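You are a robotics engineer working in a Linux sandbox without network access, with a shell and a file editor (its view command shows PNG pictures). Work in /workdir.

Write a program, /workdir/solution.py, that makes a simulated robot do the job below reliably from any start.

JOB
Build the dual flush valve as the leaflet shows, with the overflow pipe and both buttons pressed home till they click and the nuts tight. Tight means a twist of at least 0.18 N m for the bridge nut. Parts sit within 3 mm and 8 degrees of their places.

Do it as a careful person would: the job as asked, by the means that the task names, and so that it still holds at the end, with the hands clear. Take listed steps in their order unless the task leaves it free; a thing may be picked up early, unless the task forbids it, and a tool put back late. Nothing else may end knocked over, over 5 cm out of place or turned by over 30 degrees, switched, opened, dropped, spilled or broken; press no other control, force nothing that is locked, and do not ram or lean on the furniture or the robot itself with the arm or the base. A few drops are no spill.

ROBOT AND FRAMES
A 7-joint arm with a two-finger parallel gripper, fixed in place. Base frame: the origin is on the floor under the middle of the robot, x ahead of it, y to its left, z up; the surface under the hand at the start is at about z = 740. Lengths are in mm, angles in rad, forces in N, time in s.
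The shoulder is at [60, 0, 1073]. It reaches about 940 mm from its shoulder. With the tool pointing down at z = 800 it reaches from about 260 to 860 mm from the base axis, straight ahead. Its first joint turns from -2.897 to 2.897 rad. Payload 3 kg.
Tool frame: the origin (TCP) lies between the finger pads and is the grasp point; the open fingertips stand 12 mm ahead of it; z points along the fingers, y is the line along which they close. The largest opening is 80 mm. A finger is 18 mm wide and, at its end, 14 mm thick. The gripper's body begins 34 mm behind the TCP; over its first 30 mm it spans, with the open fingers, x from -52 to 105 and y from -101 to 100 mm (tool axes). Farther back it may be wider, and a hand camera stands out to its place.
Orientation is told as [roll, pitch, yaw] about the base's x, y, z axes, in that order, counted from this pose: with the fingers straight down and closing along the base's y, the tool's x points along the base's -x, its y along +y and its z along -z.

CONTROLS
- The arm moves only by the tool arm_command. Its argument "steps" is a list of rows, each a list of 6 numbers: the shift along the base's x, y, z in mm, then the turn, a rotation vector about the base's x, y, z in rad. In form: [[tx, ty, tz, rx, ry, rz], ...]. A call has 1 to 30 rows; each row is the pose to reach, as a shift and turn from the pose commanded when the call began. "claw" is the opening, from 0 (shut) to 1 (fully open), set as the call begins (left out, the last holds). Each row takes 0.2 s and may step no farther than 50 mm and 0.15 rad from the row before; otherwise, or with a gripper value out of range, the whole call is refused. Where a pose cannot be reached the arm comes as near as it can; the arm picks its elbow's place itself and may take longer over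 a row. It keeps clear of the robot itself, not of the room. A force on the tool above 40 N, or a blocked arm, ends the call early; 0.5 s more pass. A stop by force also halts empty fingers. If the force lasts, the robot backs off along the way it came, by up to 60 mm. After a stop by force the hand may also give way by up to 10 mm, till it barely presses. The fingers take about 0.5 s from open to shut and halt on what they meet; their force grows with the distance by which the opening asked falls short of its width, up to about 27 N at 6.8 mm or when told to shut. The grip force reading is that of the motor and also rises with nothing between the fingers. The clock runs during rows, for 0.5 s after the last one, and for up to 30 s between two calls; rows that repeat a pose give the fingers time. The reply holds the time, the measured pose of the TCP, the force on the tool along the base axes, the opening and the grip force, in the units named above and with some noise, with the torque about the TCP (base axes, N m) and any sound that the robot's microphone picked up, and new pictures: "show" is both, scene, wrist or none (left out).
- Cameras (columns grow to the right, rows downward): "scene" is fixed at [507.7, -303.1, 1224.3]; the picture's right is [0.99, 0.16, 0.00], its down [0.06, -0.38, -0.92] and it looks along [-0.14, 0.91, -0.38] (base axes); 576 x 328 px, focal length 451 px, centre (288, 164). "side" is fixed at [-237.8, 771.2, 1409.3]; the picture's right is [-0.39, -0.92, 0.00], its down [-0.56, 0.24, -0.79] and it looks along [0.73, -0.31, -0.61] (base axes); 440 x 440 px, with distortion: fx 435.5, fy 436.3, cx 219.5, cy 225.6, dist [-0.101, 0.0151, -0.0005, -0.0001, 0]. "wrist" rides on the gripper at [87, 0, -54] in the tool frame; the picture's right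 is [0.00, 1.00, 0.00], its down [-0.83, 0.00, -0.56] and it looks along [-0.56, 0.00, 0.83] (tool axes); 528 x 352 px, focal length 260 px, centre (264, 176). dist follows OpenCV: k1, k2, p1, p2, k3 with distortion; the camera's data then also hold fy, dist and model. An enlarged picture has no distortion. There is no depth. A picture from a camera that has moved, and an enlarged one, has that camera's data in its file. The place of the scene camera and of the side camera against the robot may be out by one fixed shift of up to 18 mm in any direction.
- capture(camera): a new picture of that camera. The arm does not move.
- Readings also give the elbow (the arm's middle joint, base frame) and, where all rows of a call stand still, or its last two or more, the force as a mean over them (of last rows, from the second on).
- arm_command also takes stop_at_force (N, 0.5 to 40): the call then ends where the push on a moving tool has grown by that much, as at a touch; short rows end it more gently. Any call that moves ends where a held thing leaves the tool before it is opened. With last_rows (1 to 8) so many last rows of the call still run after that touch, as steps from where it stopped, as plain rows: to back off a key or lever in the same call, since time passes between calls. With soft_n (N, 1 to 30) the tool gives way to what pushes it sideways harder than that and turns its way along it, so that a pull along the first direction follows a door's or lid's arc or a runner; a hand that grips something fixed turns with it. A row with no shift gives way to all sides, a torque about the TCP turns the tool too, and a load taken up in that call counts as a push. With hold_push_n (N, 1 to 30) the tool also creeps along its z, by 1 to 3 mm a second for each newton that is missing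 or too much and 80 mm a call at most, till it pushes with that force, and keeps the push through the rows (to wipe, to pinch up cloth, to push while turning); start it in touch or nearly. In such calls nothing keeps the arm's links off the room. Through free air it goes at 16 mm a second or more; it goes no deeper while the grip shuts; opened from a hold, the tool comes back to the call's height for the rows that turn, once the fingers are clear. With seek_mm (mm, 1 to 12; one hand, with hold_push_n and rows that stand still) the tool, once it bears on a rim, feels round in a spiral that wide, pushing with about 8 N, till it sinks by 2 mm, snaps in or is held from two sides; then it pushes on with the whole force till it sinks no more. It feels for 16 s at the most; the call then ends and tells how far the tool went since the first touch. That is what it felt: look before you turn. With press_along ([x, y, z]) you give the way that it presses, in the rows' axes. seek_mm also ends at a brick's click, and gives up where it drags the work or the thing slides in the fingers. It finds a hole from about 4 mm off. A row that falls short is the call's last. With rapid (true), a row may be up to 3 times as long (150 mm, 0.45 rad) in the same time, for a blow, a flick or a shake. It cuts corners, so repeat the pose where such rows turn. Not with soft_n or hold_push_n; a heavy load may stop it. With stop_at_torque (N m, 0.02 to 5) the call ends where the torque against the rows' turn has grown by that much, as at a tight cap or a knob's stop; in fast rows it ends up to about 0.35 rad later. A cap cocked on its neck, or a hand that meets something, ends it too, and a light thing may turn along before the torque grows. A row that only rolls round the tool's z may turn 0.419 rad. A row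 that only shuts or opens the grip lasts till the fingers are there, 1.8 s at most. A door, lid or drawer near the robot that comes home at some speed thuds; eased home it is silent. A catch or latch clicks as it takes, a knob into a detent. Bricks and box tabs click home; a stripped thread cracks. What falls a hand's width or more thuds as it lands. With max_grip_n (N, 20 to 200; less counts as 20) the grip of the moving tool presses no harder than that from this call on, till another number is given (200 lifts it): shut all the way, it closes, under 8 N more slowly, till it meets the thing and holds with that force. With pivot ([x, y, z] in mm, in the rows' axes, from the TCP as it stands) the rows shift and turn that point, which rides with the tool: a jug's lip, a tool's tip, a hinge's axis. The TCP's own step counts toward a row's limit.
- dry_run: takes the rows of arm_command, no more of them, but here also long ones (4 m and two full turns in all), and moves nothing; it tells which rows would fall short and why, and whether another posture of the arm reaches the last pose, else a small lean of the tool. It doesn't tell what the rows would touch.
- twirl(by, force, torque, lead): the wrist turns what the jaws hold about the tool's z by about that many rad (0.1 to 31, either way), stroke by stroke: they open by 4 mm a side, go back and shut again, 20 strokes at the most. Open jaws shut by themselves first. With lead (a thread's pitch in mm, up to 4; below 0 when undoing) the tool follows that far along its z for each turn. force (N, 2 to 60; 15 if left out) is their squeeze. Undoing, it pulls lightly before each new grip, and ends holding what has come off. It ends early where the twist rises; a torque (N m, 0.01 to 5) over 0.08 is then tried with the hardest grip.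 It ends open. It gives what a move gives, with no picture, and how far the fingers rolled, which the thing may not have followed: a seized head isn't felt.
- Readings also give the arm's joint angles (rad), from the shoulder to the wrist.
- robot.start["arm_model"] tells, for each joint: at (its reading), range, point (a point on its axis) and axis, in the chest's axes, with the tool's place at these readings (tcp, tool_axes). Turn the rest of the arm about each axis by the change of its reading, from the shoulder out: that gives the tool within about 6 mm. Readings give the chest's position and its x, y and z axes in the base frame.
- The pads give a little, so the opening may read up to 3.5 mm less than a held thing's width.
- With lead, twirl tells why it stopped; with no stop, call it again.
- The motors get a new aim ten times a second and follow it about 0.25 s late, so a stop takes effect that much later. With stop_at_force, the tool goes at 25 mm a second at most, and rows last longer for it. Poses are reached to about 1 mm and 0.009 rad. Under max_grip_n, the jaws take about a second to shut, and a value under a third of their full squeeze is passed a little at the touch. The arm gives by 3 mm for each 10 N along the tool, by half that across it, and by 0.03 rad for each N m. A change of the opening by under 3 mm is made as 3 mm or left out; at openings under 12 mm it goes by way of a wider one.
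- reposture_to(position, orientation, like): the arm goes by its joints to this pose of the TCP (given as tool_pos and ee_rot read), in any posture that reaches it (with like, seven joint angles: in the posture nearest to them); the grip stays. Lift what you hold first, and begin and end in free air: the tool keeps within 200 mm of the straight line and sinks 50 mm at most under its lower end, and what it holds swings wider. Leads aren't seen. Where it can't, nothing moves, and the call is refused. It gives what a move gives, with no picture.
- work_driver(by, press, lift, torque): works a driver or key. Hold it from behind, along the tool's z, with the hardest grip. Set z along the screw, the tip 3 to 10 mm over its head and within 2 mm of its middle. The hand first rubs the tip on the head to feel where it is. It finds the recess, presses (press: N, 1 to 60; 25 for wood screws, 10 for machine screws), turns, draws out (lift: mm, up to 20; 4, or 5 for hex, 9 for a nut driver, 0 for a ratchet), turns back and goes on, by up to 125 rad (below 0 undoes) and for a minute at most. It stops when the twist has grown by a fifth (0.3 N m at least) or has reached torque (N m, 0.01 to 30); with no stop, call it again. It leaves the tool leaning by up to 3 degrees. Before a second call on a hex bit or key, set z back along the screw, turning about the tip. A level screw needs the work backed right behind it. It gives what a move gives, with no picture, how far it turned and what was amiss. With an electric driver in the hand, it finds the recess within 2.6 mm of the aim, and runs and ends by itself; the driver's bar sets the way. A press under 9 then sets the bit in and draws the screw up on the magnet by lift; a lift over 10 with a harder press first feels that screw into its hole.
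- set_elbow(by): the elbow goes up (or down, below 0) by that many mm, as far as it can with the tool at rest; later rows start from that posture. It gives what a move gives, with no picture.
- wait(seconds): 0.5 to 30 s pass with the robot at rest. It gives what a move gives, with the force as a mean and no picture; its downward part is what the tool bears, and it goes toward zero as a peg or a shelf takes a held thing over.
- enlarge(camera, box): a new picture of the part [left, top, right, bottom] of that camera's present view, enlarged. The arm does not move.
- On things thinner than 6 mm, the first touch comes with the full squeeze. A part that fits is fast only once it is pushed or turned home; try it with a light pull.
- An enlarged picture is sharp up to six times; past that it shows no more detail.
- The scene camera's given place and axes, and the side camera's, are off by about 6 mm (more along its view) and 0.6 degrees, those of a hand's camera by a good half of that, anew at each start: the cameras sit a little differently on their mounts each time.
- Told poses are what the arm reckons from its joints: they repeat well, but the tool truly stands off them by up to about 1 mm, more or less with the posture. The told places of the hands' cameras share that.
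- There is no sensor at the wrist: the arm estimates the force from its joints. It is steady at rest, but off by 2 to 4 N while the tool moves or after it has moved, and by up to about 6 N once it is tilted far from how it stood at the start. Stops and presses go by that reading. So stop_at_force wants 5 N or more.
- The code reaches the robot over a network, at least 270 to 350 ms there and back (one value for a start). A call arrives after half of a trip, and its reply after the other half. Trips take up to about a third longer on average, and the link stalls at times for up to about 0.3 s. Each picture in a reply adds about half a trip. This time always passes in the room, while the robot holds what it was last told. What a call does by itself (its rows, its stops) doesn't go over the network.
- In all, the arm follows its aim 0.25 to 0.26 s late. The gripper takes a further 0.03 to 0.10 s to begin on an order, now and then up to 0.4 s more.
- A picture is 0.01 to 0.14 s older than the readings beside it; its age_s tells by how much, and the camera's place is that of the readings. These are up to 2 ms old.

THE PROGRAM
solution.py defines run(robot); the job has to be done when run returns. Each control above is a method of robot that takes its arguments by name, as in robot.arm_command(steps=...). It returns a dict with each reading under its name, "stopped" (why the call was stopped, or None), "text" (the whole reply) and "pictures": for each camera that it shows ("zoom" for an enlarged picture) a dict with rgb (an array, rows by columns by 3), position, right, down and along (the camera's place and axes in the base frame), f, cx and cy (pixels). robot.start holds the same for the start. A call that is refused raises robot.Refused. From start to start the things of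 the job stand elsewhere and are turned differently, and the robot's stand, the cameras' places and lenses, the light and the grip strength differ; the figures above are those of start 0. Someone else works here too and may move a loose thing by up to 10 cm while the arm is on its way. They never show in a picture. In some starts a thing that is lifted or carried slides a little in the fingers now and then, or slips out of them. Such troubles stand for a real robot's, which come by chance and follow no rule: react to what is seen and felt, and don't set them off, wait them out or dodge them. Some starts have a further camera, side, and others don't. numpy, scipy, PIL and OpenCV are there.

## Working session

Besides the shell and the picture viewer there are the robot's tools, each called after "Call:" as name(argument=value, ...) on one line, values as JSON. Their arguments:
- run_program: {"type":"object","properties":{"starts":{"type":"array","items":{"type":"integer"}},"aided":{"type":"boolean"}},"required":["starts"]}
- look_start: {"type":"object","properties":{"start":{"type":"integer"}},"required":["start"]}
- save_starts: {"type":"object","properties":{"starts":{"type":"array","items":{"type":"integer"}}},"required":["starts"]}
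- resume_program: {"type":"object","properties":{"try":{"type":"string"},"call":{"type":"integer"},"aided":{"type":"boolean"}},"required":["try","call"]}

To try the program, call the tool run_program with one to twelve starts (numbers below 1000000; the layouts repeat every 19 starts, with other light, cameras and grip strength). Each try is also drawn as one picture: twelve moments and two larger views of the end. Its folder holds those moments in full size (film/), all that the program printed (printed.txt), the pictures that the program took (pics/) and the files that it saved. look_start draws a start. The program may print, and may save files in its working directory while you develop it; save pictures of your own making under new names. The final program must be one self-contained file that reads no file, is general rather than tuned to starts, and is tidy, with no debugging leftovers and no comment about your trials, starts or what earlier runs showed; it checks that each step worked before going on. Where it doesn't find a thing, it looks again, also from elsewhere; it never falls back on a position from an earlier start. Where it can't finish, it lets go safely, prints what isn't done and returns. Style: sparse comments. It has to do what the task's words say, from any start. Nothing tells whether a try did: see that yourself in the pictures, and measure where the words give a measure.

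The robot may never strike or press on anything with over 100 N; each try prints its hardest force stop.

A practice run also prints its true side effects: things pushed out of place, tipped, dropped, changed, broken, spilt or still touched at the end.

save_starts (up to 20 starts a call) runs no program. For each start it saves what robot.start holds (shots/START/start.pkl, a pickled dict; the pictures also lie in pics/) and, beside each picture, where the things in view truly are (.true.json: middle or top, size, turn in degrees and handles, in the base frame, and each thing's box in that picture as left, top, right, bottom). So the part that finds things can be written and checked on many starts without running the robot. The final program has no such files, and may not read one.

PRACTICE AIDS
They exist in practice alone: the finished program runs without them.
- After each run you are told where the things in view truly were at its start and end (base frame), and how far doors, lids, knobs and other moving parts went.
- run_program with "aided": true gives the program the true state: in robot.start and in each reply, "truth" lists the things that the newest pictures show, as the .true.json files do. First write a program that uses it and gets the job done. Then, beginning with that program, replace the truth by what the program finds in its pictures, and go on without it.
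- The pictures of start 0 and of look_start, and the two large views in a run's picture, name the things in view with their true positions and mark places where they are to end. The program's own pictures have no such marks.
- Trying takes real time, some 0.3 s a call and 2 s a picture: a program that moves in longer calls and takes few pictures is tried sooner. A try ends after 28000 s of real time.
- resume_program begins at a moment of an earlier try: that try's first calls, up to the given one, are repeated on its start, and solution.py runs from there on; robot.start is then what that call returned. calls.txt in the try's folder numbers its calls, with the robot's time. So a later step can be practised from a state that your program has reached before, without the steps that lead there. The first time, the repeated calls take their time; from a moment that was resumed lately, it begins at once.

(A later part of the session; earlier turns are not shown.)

Call:
run_program(starts=[57,58,59,61,64,66,68,70,72,73,74,75])

```text
start 57: the simulator could not run this start; take another

start 58: the simulator could not run this start; take another

start 59: the simulator could not run this start; take another

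start 61: the program ran to its end; ended at 2211 s after 1207 calls; force stops 0; side effects: none; picture: runs/026_start61/film.png
truly, at the start (base frame, mm): flush seal middle [437.0, 593.0, 761.0], turned -45.0 degrees; lift tube middle [299.0, 414.0, 789.0], turned 130.0 degrees; ballast ring middle [389.0, 669.0, 754.0], turned 160.0 degrees; large float middle [250.0, 540.0, 762.0], turned -45.0 degrees; small float middle [405.0, 422.0, 759.0], turned 33.0 degrees; valve bridge middle [530.0, 252.0, 755.0], turned 127.0 degrees; green push rod middle [596.0, 373.0, 777.0], turned -3.0 degrees; blue push rod middle [680.0, 467.0, 749.0], turned 131.0 degrees; overflow pipe middle [296.0, 642.0, 801.0], turned -45.0 degrees; bridge nut middle [577.0, 146.0, 756.0], turned -129.0 degrees; small flush button middle [641.0, 220.0, 756.0], turned 14.0 degrees; bridge nut middle [470.0, 399.0, 756.0], turned -137.0 degrees; large flush button middle [686.0, 245.0, 756.0], turned 28.0 degrees; small red t-shirt middle [165.0, 781.0, 774.0], its own corners (two of the hem, then the upper outer ends) [[196.0, 767.0, 753.0], [182.0, 790.0, 745.0], [185.0, 884.0, 745.0], [114.0, 692.0, 746.0]], the middle of its top edge [122.0, 801.0, 746.0], 21% lying open; dry washing basket middle [165.0, 780.0, 765.0], turned -45.0 degrees; flush valve board middle [476.0, 433.0, 758.0], turned -45.0 degrees
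truly, at the end (base frame, mm): flush seal middle [516.0, 473.0, 781.0], turned -36.0 degrees; lift tube middle [516.0, 472.0, 824.0], turned 141.0 degrees; ballast ring middle [515.0, 472.0, 794.0], turned -170.0 degrees; large float middle [515.0, 471.0, 813.0], turned -35.0 degrees; small float middle [516.0, 472.0, 836.0], turned 56.0 degrees; valve bridge middle [515.0, 473.0, 890.0], turned 135.0 degrees; green push rod middle [503.0, 484.0, 898.0], turned -45.0 degrees; blue push rod middle [283.0, 552.0, 757.0], turned -165.0 degrees; overflow pipe middle [552.0, 509.0, 818.0], turned -87.0 degrees; bridge nut middle [555.0, 433.0, 903.0], turned -25.0 degrees; small flush button middle [642.0, 220.0, 756.0], turned 14.0 degrees; bridge nut middle [476.0, 512.0, 903.0], turned -72.0 degrees; large flush button middle [686.0, 245.0, 756.0], turned 28.0 degrees; small red t-shirt middle [165.0, 781.0, 774.0], its own corners (two of the hem, then the upper outer ends) [[196.0, 767.0, 753.0], [182.0, 790.0, 745.0], [185.0, 884.0, 745.0], [114.0, 692.0, 746.0]], the middle of its top edge [122.0, 801.0, 746.0], 21% lying open; dry washing basket middle [165.0, 780.0, 765.0], turned -45.0 degrees; flush valve board middle [476.0, 434.0, 758.0], turned -45.0 degrees
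Setback: the large float isn't where it was.
Setback: the stand doesn't show where it was.
Setback: the stand doesn't show where it was.
Setback: the stand doesn't show where it was.
Setback: the stand doesn't show where it was.
Setback: the stand doesn't show where it was.
Setback: the stand doesn't show where it was.
Setback: the stand doesn't show where it was.
Stopped: the stand doesn't show where it was.
Not in place: blue push rod, small button, large button.

start 64: the program ran to its end; ended at 1619 s after 770 calls; force stops 0; side effects: none; picture: runs/026_start64/film.png
truly, at the start (base frame, mm): flush seal middle [728.0, 160.0, 761.0], turned -90.0 degrees; lift tube middle [718.0, 244.0, 789.0], turned 83.0 degrees; ballast ring middle [517.0, 203.0, 754.0], turned 135.0 degrees; large float middle [560.0, 70.0, 762.0], turned -133.0 degrees; small float middle [636.0, 145.0, 759.0], turned 104.0 degrees; valve bridge middle [548.0, -170.0, 755.0], turned -90.0 degrees; green push rod middle [497.0, -81.0, 768.0], turned -176.0 degrees; blue push rod middle [627.0, -95.0, 777.0], turned -73.0 degrees; overflow pipe middle [663.0, 295.0, 801.0], turned -90.0 degrees; bridge nut middle [665.0, -294.0, 756.0], turned 101.0 degrees; small flush button middle [602.0, -168.0, 756.0], turned -70.0 degrees; bridge nut middle [662.0, -172.0, 756.0], turned -113.0 degrees; large flush button middle [496.0, -249.0, 753.0], turned 126.0 degrees; apricot towel middle [620.0, -436.0, 759.0], its own corners [[534.0, -346.0, 747.0], [538.0, -529.0, 747.0], [715.0, -517.0, 792.0], [722.0, -344.0, 747.0]], 30% lying open; towel basket middle [628.0, -435.0, 757.0], turned -90.0 degrees
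truly, at the end (base frame, mm): flush seal middle [698.0, 19.0, 781.0], turned -84.0 degrees; lift tube middle [697.0, 20.0, 824.0], turned 119.0 degrees; ballast ring middle [697.0, 20.0, 794.0], turned 133.0 degrees; large float middle [697.0, 20.0, 813.0], turned -122.0 degrees; small float middle [697.0, 19.0, 836.0], turned 73.0 degrees; valve bridge middle [698.0, 20.0, 890.0], turned -91.0 degrees; green push rod middle [699.0, 37.0, 898.0], turned -146.0 degrees; blue push rod middle [698.0, 3.0, 898.0], turned -48.0 degrees; overflow pipe middle [750.0, 19.0, 818.0], turned -134.0 degrees; bridge nut middle [697.0, -37.0, 903.0], turned -82.0 degrees; small flush button middle [699.0, 37.0, 925.0], turned -35.0 degrees; bridge nut middle [698.0, 75.0, 903.0], turned -106.0 degrees; large flush button middle [698.0, 3.0, 925.0], turned -17.0 degrees; flush valve stand middle [710.0, 19.0, 831.0], turned -91.0 degrees; flush valve board middle [643.0, 20.0, 758.0], turned -90.0 degrees; flush valve leaflet middle [916.0, 8.0, 873.0], turned -89.0 degrees
The valve is built.

start 66: the simulator could not run this start; take another

start 68: the program did not end by itself; ended at 106 s after 76 calls; force stops 0; side effects: none; picture: runs/026_start68/film.png
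truly, at the start (base frame, mm): flush seal middle [402.0, 699.0, 761.0], turned -45.0 degrees; lift tube middle [269.0, 664.0, 789.0], turned -44.0 degrees; ballast ring middle [341.0, 614.0, 754.0], turned -50.0 degrees; large float middle [343.0, 514.0, 762.0], turned -175.0 degrees; small float middle [168.0, 605.0, 757.0], turned 14.0 degrees; valve bridge middle [467.0, 377.0, 755.0], turned 133.0 degrees; green push rod middle [612.0, 315.0, 777.0], turned -141.0 degrees; blue push rod middle [512.0, 412.0, 777.0], turned 11.0 degrees; overflow pipe middle [260.0, 748.0, 801.0], turned -45.0 degrees; bridge nut middle [464.0, 725.0, 752.0], turned -75.0 degrees; small flush button middle [623.0, 377.0, 756.0], turned -15.0 degrees; bridge nut middle [633.0, 542.0, 756.0], turned 48.0 degrees; large flush button middle [711.0, 442.0, 756.0], turned -45.0 degrees; apricot towel middle [747.0, 201.0, 759.0], its own corners [[622.0, 203.0, 747.0], [755.0, 77.0, 747.0], [871.0, 211.0, 792.0], [754.0, 338.0, 747.0]], 30% lying open; towel basket middle [752.0, 207.0, 757.0], turned -45.0 degrees
truly, at the end (base frame, mm): flush seal middle [402.0, 699.0, 761.0], turned -45.0 degrees; lift tube middle [269.0, 664.0, 789.0], turned -44.0 degrees; ballast ring middle [341.0, 614.0, 754.0], turned -50.0 degrees; large float middle [343.0, 514.0, 762.0], turned -175.0 degrees; small float middle [168.0, 605.0, 757.0], turned 14.0 degrees; valve bridge middle [467.0, 377.0, 755.0], turned 133.0 degrees; green push rod middle [612.0, 315.0, 777.0], turned -141.0 degrees; blue push rod middle [512.0, 412.0, 777.0], turned 11.0 degrees; overflow pipe middle [260.0, 748.0, 801.0], turned -45.0 degrees; bridge nut middle [464.0, 725.0, 752.0], turned -75.0 degrees;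 small flush button middle [623.0, 377.0, 756.0], turned -15.0 degrees; bridge nut middle [633.0, 542.0, 756.0], turned 48.0 degrees; large flush button middle [711.0, 442.0, 756.0], turned -45.0 degrees; flush valve stand middle [488.0, 587.0, 831.0], turned -45.0 degrees; flush valve board middle [441.0, 540.0, 758.0], turned -45.0 degrees; flush valve leaflet middle [629.0, 786.0, 873.0], turned -43.0 degrees

start 70: the program ran to its end; ended at 2102 s after 996 calls; force stops 0; side effects: none; picture: runs/026_start70/film.png
truly, at the start (base frame, mm): flush seal middle [331.0, 699.0, 761.0], turned -45.0 degrees; lift tube middle [216.0, 691.0, 789.0], turned 74.0 degrees; ballast ring middle [141.0, 560.0, 752.0], turned 59.0 degrees; large float middle [240.0, 504.0, 762.0], turned 95.0 degrees; small float middle [267.0, 623.0, 759.0], turned 21.0 degrees; valve bridge middle [397.0, 367.0, 755.0], turned 116.0 degrees; green push rod middle [380.0, 494.0, 777.0], turned -30.0 degrees; blue push rod middle [470.0, 426.0, 777.0], turned -97.0 degrees; overflow pipe middle [190.0, 748.0, 801.0], turned -45.0 degrees; bridge nut middle [604.0, 337.0, 756.0], turned -173.0 degrees; small flush button middle [641.0, 397.0, 756.0], turned 178.0 degrees; bridge nut middle [641.0, 465.0, 756.0], turned 1.0 degrees; large flush button middle [528.0, 380.0, 756.0], turned 167.0 degrees
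truly, at the end (base frame, mm): flush seal middle [409.0, 578.0, 781.0], turned -9.0 degrees; lift tube middle [409.0, 579.0, 824.0], turned 97.0 degrees; ballast ring middle [409.0, 578.0, 794.0], turned -71.0 degrees; large float middle [409.0, 579.0, 813.0], turned 87.0 degrees; small float middle [409.0, 579.0, 836.0], turned -10.0 degrees; valve bridge middle [409.0, 579.0, 890.0], turned 135.0 degrees; green push rod middle [398.0, 591.0, 898.0], turned 11.0 degrees; blue push rod middle [422.0, 567.0, 898.0], turned -75.0 degrees; overflow pipe middle [446.0, 615.0, 818.0], turned -107.0 degrees; bridge nut middle [370.0, 618.0, 903.0], turned -5.0 degrees; small flush button middle [398.0, 591.0, 925.0], turned -163.0 degrees; bridge nut middle [448.0, 539.0, 903.0], turned 61.0 degrees; large flush button middle [422.0, 567.0, 925.0], turned -158.0 degrees; flush valve stand middle [418.0, 587.0, 831.0], turned -45.0 degrees; flush valve board middle [370.0, 540.0, 758.0], turned -45.0 degrees; flush valve leaflet middle [548.0, 790.0, 873.0], turned -52.0 degrees
Setback: the valve bridge isn't where it was.
Setback: the arm stopped on its way: stopped in row 4: the held thing left the tool; the commanded pose is now the measured one.
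The valve is built.

start 72: the simulator could not run this start; take another

start 73: the program ran to its end; ended at 1536 s after 760 calls; force stops 0; side effects: none; picture: runs/026_start73/film.png
truly, at the start (base frame, mm): flush seal middle [366.0, 522.0, 761.0], turned -45.0 degrees; lift tube middle [318.0, 389.0, 789.0], turned 114.0 degrees; ballast ring middle [267.0, 439.0, 754.0], turned -160.0 degrees; large float middle [147.0, 443.0, 762.0], turned -161.0 degrees; small float middle [236.0, 503.0, 759.0], turned -81.0 degrees; valve bridge middle [458.0, 160.0, 755.0], turned 121.0 degrees; green push rod middle [342.0, 462.0, 777.0], turned 22.0 degrees; blue push rod middle [688.0, 228.0, 777.0], turned -79.0 degrees; overflow pipe middle [225.0, 571.0, 801.0], turned -45.0 degrees; bridge nut middle [644.0, 336.0, 749.0], turned -25.0 degrees; small flush button middle [366.0, 359.0, 756.0], turned -11.0 degrees; bridge nut middle [598.0, 142.0, 756.0], turned 43.0 degrees; large flush button middle [614.0, 197.0, 756.0], turned 137.0 degrees; small red t-shirt middle [95.0, 711.0, 774.0], its own corners (two of the hem, then the upper outer ends) [[125.0, 696.0, 753.0], [112.0, 719.0, 745.0], [114.0, 813.0, 745.0], [43.0, 621.0, 746.0]], the middle of its top edge [52.0, 730.0, 746.0], 21% lying open; dry washing basket middle [94.0, 709.0, 765.0], turned -45.0 degrees
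truly, at the end (base frame, mm): flush seal middle [445.0, 402.0, 781.0], turned -41.0 degrees; lift tube middle [444.0, 402.0, 824.0], turned 119.0 degrees; ballast ring middle [444.0, 402.0, 794.0], turned -143.0 degrees; large float middle [443.0, 401.0, 813.0], turned 177.0 degrees; small float middle [443.0, 402.0, 836.0], turned -122.0 degrees; valve bridge middle [445.0, 402.0, 890.0], turned 135.0 degrees; green push rod middle [433.0, 414.0, 898.0], turned -8.0 degrees; blue push rod middle [457.0, 390.0, 898.0], turned -49.0 degrees; overflow pipe middle [481.0, 438.0, 818.0], turned -104.0 degrees; bridge nut middle [484.0, 362.0, 903.0], turned 53.0 degrees; small flush button middle [433.0, 414.0, 925.0], turned 26.0 degrees; bridge nut middle [405.0, 442.0, 903.0], turned 83.0 degrees; large flush button middle [457.0, 390.0, 925.0], turned -100.0 degrees; flush valve stand middle [453.0, 410.0, 831.0], turned -45.0 degrees; flush valve board middle [405.0, 363.0, 758.0], turned -45.0 degrees; flush valve leaflet middle [645.0, 533.0, 873.0], turned -43.0 degrees
The valve is built.

start 74: the program ran to its end; ended at 1590 s after 734 calls; force stops 0; side effects: none; picture: runs/026_start74/film.png
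truly, at the start (base frame, mm): flush seal middle [296.0, 663.0, 761.0], turned -45.0 degrees; lift tube middle [194.0, 644.0, 789.0], turned 40.0 degrees; ballast ring middle [230.0, 715.0, 754.0], turned -67.0 degrees; large float middle [88.0, 590.0, 762.0], turned 63.0 degrees; small float middle [243.0, 485.0, 759.0], turned -23.0 degrees; valve bridge middle [402.0, 303.0, 755.0], turned -45.0 degrees; green push rod middle [571.0, 321.0, 777.0], turned 122.0 degrees; blue push rod middle [578.0, 403.0, 777.0], turned 59.0 degrees; overflow pipe middle [154.0, 713.0, 801.0], turned -45.0 degrees; bridge nut middle [630.0, 420.0, 749.0], turned -24.0 degrees; small flush button middle [359.0, 424.0, 756.0], turned -50.0 degrees; bridge nut middle [149.0, 501.0, 756.0], turned 94.0 degrees; large flush button middle [494.0, 291.0, 756.0], turned 147.0 degrees; flush valve stand middle [382.0, 552.0, 831.0], turned -45.0 degrees; flush valve board middle [334.0, 504.0, 758.0], turned -45.0 degrees; apricot towel middle [641.0, 166.0, 759.0], its own corners [[516.0, 168.0, 747.0], [649.0, 42.0, 747.0], [765.0, 176.0, 792.0], [648.0, 303.0, 747.0]], 30% lying open
truly, at the end (base frame, mm): flush seal middle [373.0, 544.0, 781.0], turned -8.0 degrees; lift tube middle [373.0, 543.0, 824.0], turned 31.0 degrees; ballast ring middle [373.0, 543.0, 794.0], turned -108.0 degrees; large float middle [373.0, 542.0, 813.0], turned 40.0 degrees; small float middle [374.0, 543.0, 836.0], turned -9.0 degrees; valve bridge middle [373.0, 543.0, 890.0], turned -45.0 degrees; green push rod middle [361.0, 556.0, 898.0], turned 123.0 degrees; blue push rod middle [385.0, 532.0, 898.0], turned 35.0 degrees; overflow pipe middle [410.0, 580.0, 818.0], turned -108.0 degrees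; bridge nut middle [413.0, 504.0, 903.0], turned 10.0 degrees; small flush button middle [361.0, 556.0, 925.0], turned -45.0 degrees; bridge nut middle [334.0, 583.0, 903.0], turned 120.0 degrees; large flush button middle [385.0, 532.0, 925.0], turned -90.0 degrees; flush valve stand middle [382.0, 552.0, 831.0], turned -45.0 degrees; flush valve board middle [335.0, 504.0, 758.0], turned -45.0 degrees; flush valve leaflet middle [572.0, 722.0, 873.0], turned -53.0 degrees
The valve is built.

start 75: the program ran to its end; ended at 2416 s after 1202 calls; force stops 0; side effects: none; picture: runs/026_start75/film.png
truly, at the start (base frame, mm): flush seal middle [296.0, 663.0, 761.0], turned -45.0 degrees; lift tube middle [85.0, 595.0, 789.0], turned -54.0 degrees; ballast ring middle [232.0, 482.0, 754.0], turned 142.0 degrees; large float middle [136.0, 653.0, 762.0], turned 134.0 degrees; small float middle [166.0, 507.0, 759.0], turned -101.0 degrees; valve bridge middle [402.0, 303.0, 755.0], turned -45.0 degrees; green push rod middle [473.0, 491.0, 777.0], turned -121.0 degrees; blue push rod middle [360.0, 431.0, 777.0], turned -97.0 degrees; overflow pipe middle [154.0, 713.0, 801.0], turned -45.0 degrees; bridge nut middle [526.0, 525.0, 750.0], turned 56.0 degrees; small flush button middle [636.0, 414.0, 751.0], turned -61.0 degrees; bridge nut middle [486.0, 332.0, 756.0], turned 70.0 degrees; large flush button middle [502.0, 399.0, 756.0], turned -72.0 degrees; flush valve board middle [334.0, 504.0, 758.0], turned -45.0 degrees; flush valve stand middle [382.0, 552.0, 831.0], turned -45.0 degrees
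truly, at the end (base frame, mm): flush seal middle [373.0, 543.0, 781.0], turned -36.0 degrees; lift tube middle [374.0, 542.0, 824.0], turned -68.0 degrees; ballast ring middle [374.0, 542.0, 794.0], turned 138.0 degrees; large float middle [373.0, 542.0, 813.0], turned 1.0 degrees; small float middle [374.0, 542.0, 836.0], turned -107.0 degrees; valve bridge middle [373.0, 542.0, 890.0], turned -45.0 degrees; green push rod middle [361.0, 555.0, 898.0], turned -145.0 degrees; blue push rod middle [385.0, 531.0, 898.0], turned -75.0 degrees; overflow pipe middle [410.0, 579.0, 818.0], turned -109.0 degrees; bridge nut middle [413.0, 503.0, 903.0], turned 62.0 degrees; small flush button middle [361.0, 555.0, 925.0], turned -17.0 degrees; bridge nut middle [333.0, 582.0, 903.0], turned 136.0 degrees; large flush button middle [385.0, 531.0, 925.0], turned -41.0 degrees; flush valve stand middle [382.0, 551.0, 831.0], turned -45.0 degrees; flush valve board middle [335.0, 504.0, 758.0], turned -45.0 degrees; flush valve leaflet middle [609.0, 692.0, 873.0], turned -41.0 degrees
Setback: the stand doesn't show where it was.
Setback: the stand doesn't show where it was.
Setback: the stand doesn't show where it was.
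Setback: the stand doesn't show where it was.
Setback: the stand doesn't show where it was.
Setback: the stand doesn't show where it was.
The valve is built.
```

```bash
free -m; cd /workdir/runs; for d in 026_*; do echo $d $(stat -c '%y' $d/log.txt 2>/dev/null | cut -c12-19) $(tail -1 $d/log.txt 2>/dev/null| cut -c1-80) $(cat $d/printed.txt 2>/dev/null | tail -1 | cut -c1-80); done; cat /sys/fs/cgroup/memory.max /sys/fs/cgroup/memory.peak /sys/fs/cgroup/memory.events 2>/dev/null
```

```text
               total        used        free      shared  buff/cache   available
Mem:            3984         280        3792          13          70        3703
Swap:              0           0           0
026_start57 22:43:48 id small button pan 0.53 [-88. -91. 7.] 0
026_start58 22:37:04 id overflow pipe pan 0.70 [-275. -35. 53.] 0
026_start59 22:43:46 id overflow pipe pan 0.65 [-275. -35. 52.] 0
026_start61 23:30:06 Not in place: blue push rod, small button, large button. Not in place: blue push rod, small button, large button.
026_start64 23:21:43 The valve is built. The valve is built.
026_start66 22:24:49 id right bridge nut [74, 77] 0.66 [ 189. -202. 3.] 48
026_start68 22:24:37 id left bridge nut pan 0.72 [134. 83. 8.] 0
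026_start70 23:30:32 The valve is built. The valve is built.
026_start72 22:31:04 id right bridge nut pan 0.71 [114. 26. 8.] 0
026_start73 23:17:29 The valve is built. The valve is built.
026_start74 23:20:42 The valve is built. The valve is built.
026_start75 23:37:14 The valve is built. The valve is built.
```

```bash
cd /workdir/runs; grep -m1 -B22 -A3 "stand doesn't" 026_start61/log.txt | cut -c1-140; echo; grep -m1 -B9 -A12 "stand doesn't" 026_start75/log.txt | cut -c1-140
```

```text
  stand [0.62] [0.84 0.2 ] -0.002
  push 7 True [ 0.26 -0.4  -0.6 ] [-0.99 -0.14 -0.2 ]
  push 7 True [ 0.06 -0.17  0.31] [-1.42 -1.27 -0.7 ]
== secure green push rod #650 t1328 real3108
  stand [0.86 0.81] [0.43 0.28] -0.001
  guide 0.67 [-0.08  0.55  0.17] tilt 0
== bring blue push rod #657 t1335 real3116
    id blue push rod [660, 663] 0.69 [121. 113.   0.] 78
  again blue push rod (array([121.3, 113.4,   0.1]), 78)
  take lean6 pitch83 cost114 w29 False
  #669 arm_command ['stop_at_force'] F [-1.3, -0.6, -1.0] w 29.2 ['the forearm leant on something, up to 8 N']
  #670 arm_command ['claw'] F [-1.5, 0.6, -1.0] w 14.8 ['mean force: [-1.35, 0.71, -0.97]', 'the forearm leant on something, up to 10 N']
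  #671 arm_command [] F [-0.9, -0.2, -0.5] w 14.8 ['the forearm leant on something, up to 9 N']
  held 0.60 [-0.23 -0.56 -1.09] [ 0.    0.   -0.01]
== set_down  #672 t1368 real3155
  #676 arm_command ['stop_at_force'] F [-1.4, 1.1, -0.4] w 14.8 ['stopped in row 11']
== bring blue push rod #679 t1387 real3187
    id blue push rod [682, 685] 0.71 [-219. -106.    7.] 90
  again blue push rod (array([-219.2, -105.9,    7.4]), 90)
  take lean40 pitch50 cost44 w30 True
  held 0.71 [0.06 0.15 0.14] [-0.01  0.    0.01]
  held 0.73 [0.29 0.28 0.09] [-0. -0.  0.]
Setback: the stand doesn't show where it was.
== survey  #707 t1441 real3251
  stand [0.8  0.84 0.81 0.55 0.35 0.  ] [0.06 0.03] -0.001
  missing [] tilted [('blue push rod', 90)]

  twirl 2.5 0.27 True [ 56.8    0.11 162.69] 0.017 2 
== secure right bridge nut #585 t1494 real3381
  stand [0.66 0.82] [ 0.57 -0.78] 0.006
  guide 0.74 [-0.17  0.06  0.37] tilt 0
== bring green push rod #593 t1505 real3391
  again green push rod (array([106.5,  34.5,  27.9]), 0)
  take lean20 pitch20 cost34 w30 True
  held 0.63 [-0.14  0.17  0.  ] [ 0. -0. -0.]
  held 0.69 [ 0.01 -0.44 -0.79] [-0.01 -0.    0.  ]
Setback: the stand doesn't show where it was.
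== survey  #620 t1558 real3452
  stand [0.75 0.73 0.73 0.48 0.67 0.54] [ 0.44 -0.87] 0.006
  missing [] tilted [('small button', 33)]
== bring green push rod #664 t1605 real3499
    id green push rod [667, 670] 0.66 [106.  35.  28.] 0
  again green push rod (array([105.9,  34.5,  28. ]), 0)
  take lean20 pitch20 cost35 w30 True
  held 0.74 [0.26 0.12 0.07] [-0.  0.  0.]
  held 0.59 [-0.47 -0.06 -0.88] [ 0.    0.01 -0.  ]
Setback: the stand doesn't show where it was.
  #687 arm_command ['stop_at_force'] F [0.0, 1.6, -1.1] w 15.1 ['stopped in row 11']
== survey  #690 t1662 real3560
```

```bash
cd /workdir; ls; ls dev; wc -l dev/p*.py dev/lib.py; cat dev/build.sh; cat dev/drv.py; ls runs | tail -30
```

```text
dev
pics
runs
shots
solution.py
solution_backup_v1.py
start0
tab.py
v1.png
v2.png
__pycache__
arm0.py
base0.py
build.sh
c1.py
cal.pkl
d0.py
d1.py
d2.py
d3.py
d4.py
d5.py
d6.py
d6b.py
d7.py
data.py
dbg.py
drv.py
ed.py
g0.py
g1.py
g2.py
gt.pkl
gt.py
leaf.pkl
lib.py
m1.py
m2.py
m3.py
m4.py
m5.py
measure.py
mont.py
p0_head.py
p1_shapes.py
p2_vision.py
p3_find.py
p4_arm.py
p5_plan.py
p6_job.py
p7_work.py
par.sh
stand.pkl
state126.pkl
t0.py
t1.py
v0.py
    92 dev/p0_head.py
   313 dev/p1_shapes.py
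   250 dev/p2_vision.py
   197 dev/p3_find.py
   202 dev/p4_arm.py
   271 dev/p5_plan.py
   243 dev/p6_job.py
   288 dev/p7_work.py
  1856 dev/lib.py
  3712 total
cd /workdir/dev; cat p[0-9]_*.py > lib.py
import sys; sys.path.insert(0,'/workdir/dev')
import dbg, lib
def run(robot):
    robot=dbg.Spy(robot); dbg.trace(robot); lib.run(robot)
012_start3
013_start3
014_start3
015_start3
016_start3
017_start3
018_start3
019_start3
020_start3
021_start6
021_start8
022_start8
023_start8
024_start8
025_start1
025_start12
025_start3
025_start5
026_start57
026_start58
026_start59
026_start61
026_start64
026_start66
026_start68
026_start70
026_start72
026_start73
026_start74
026_start75
```

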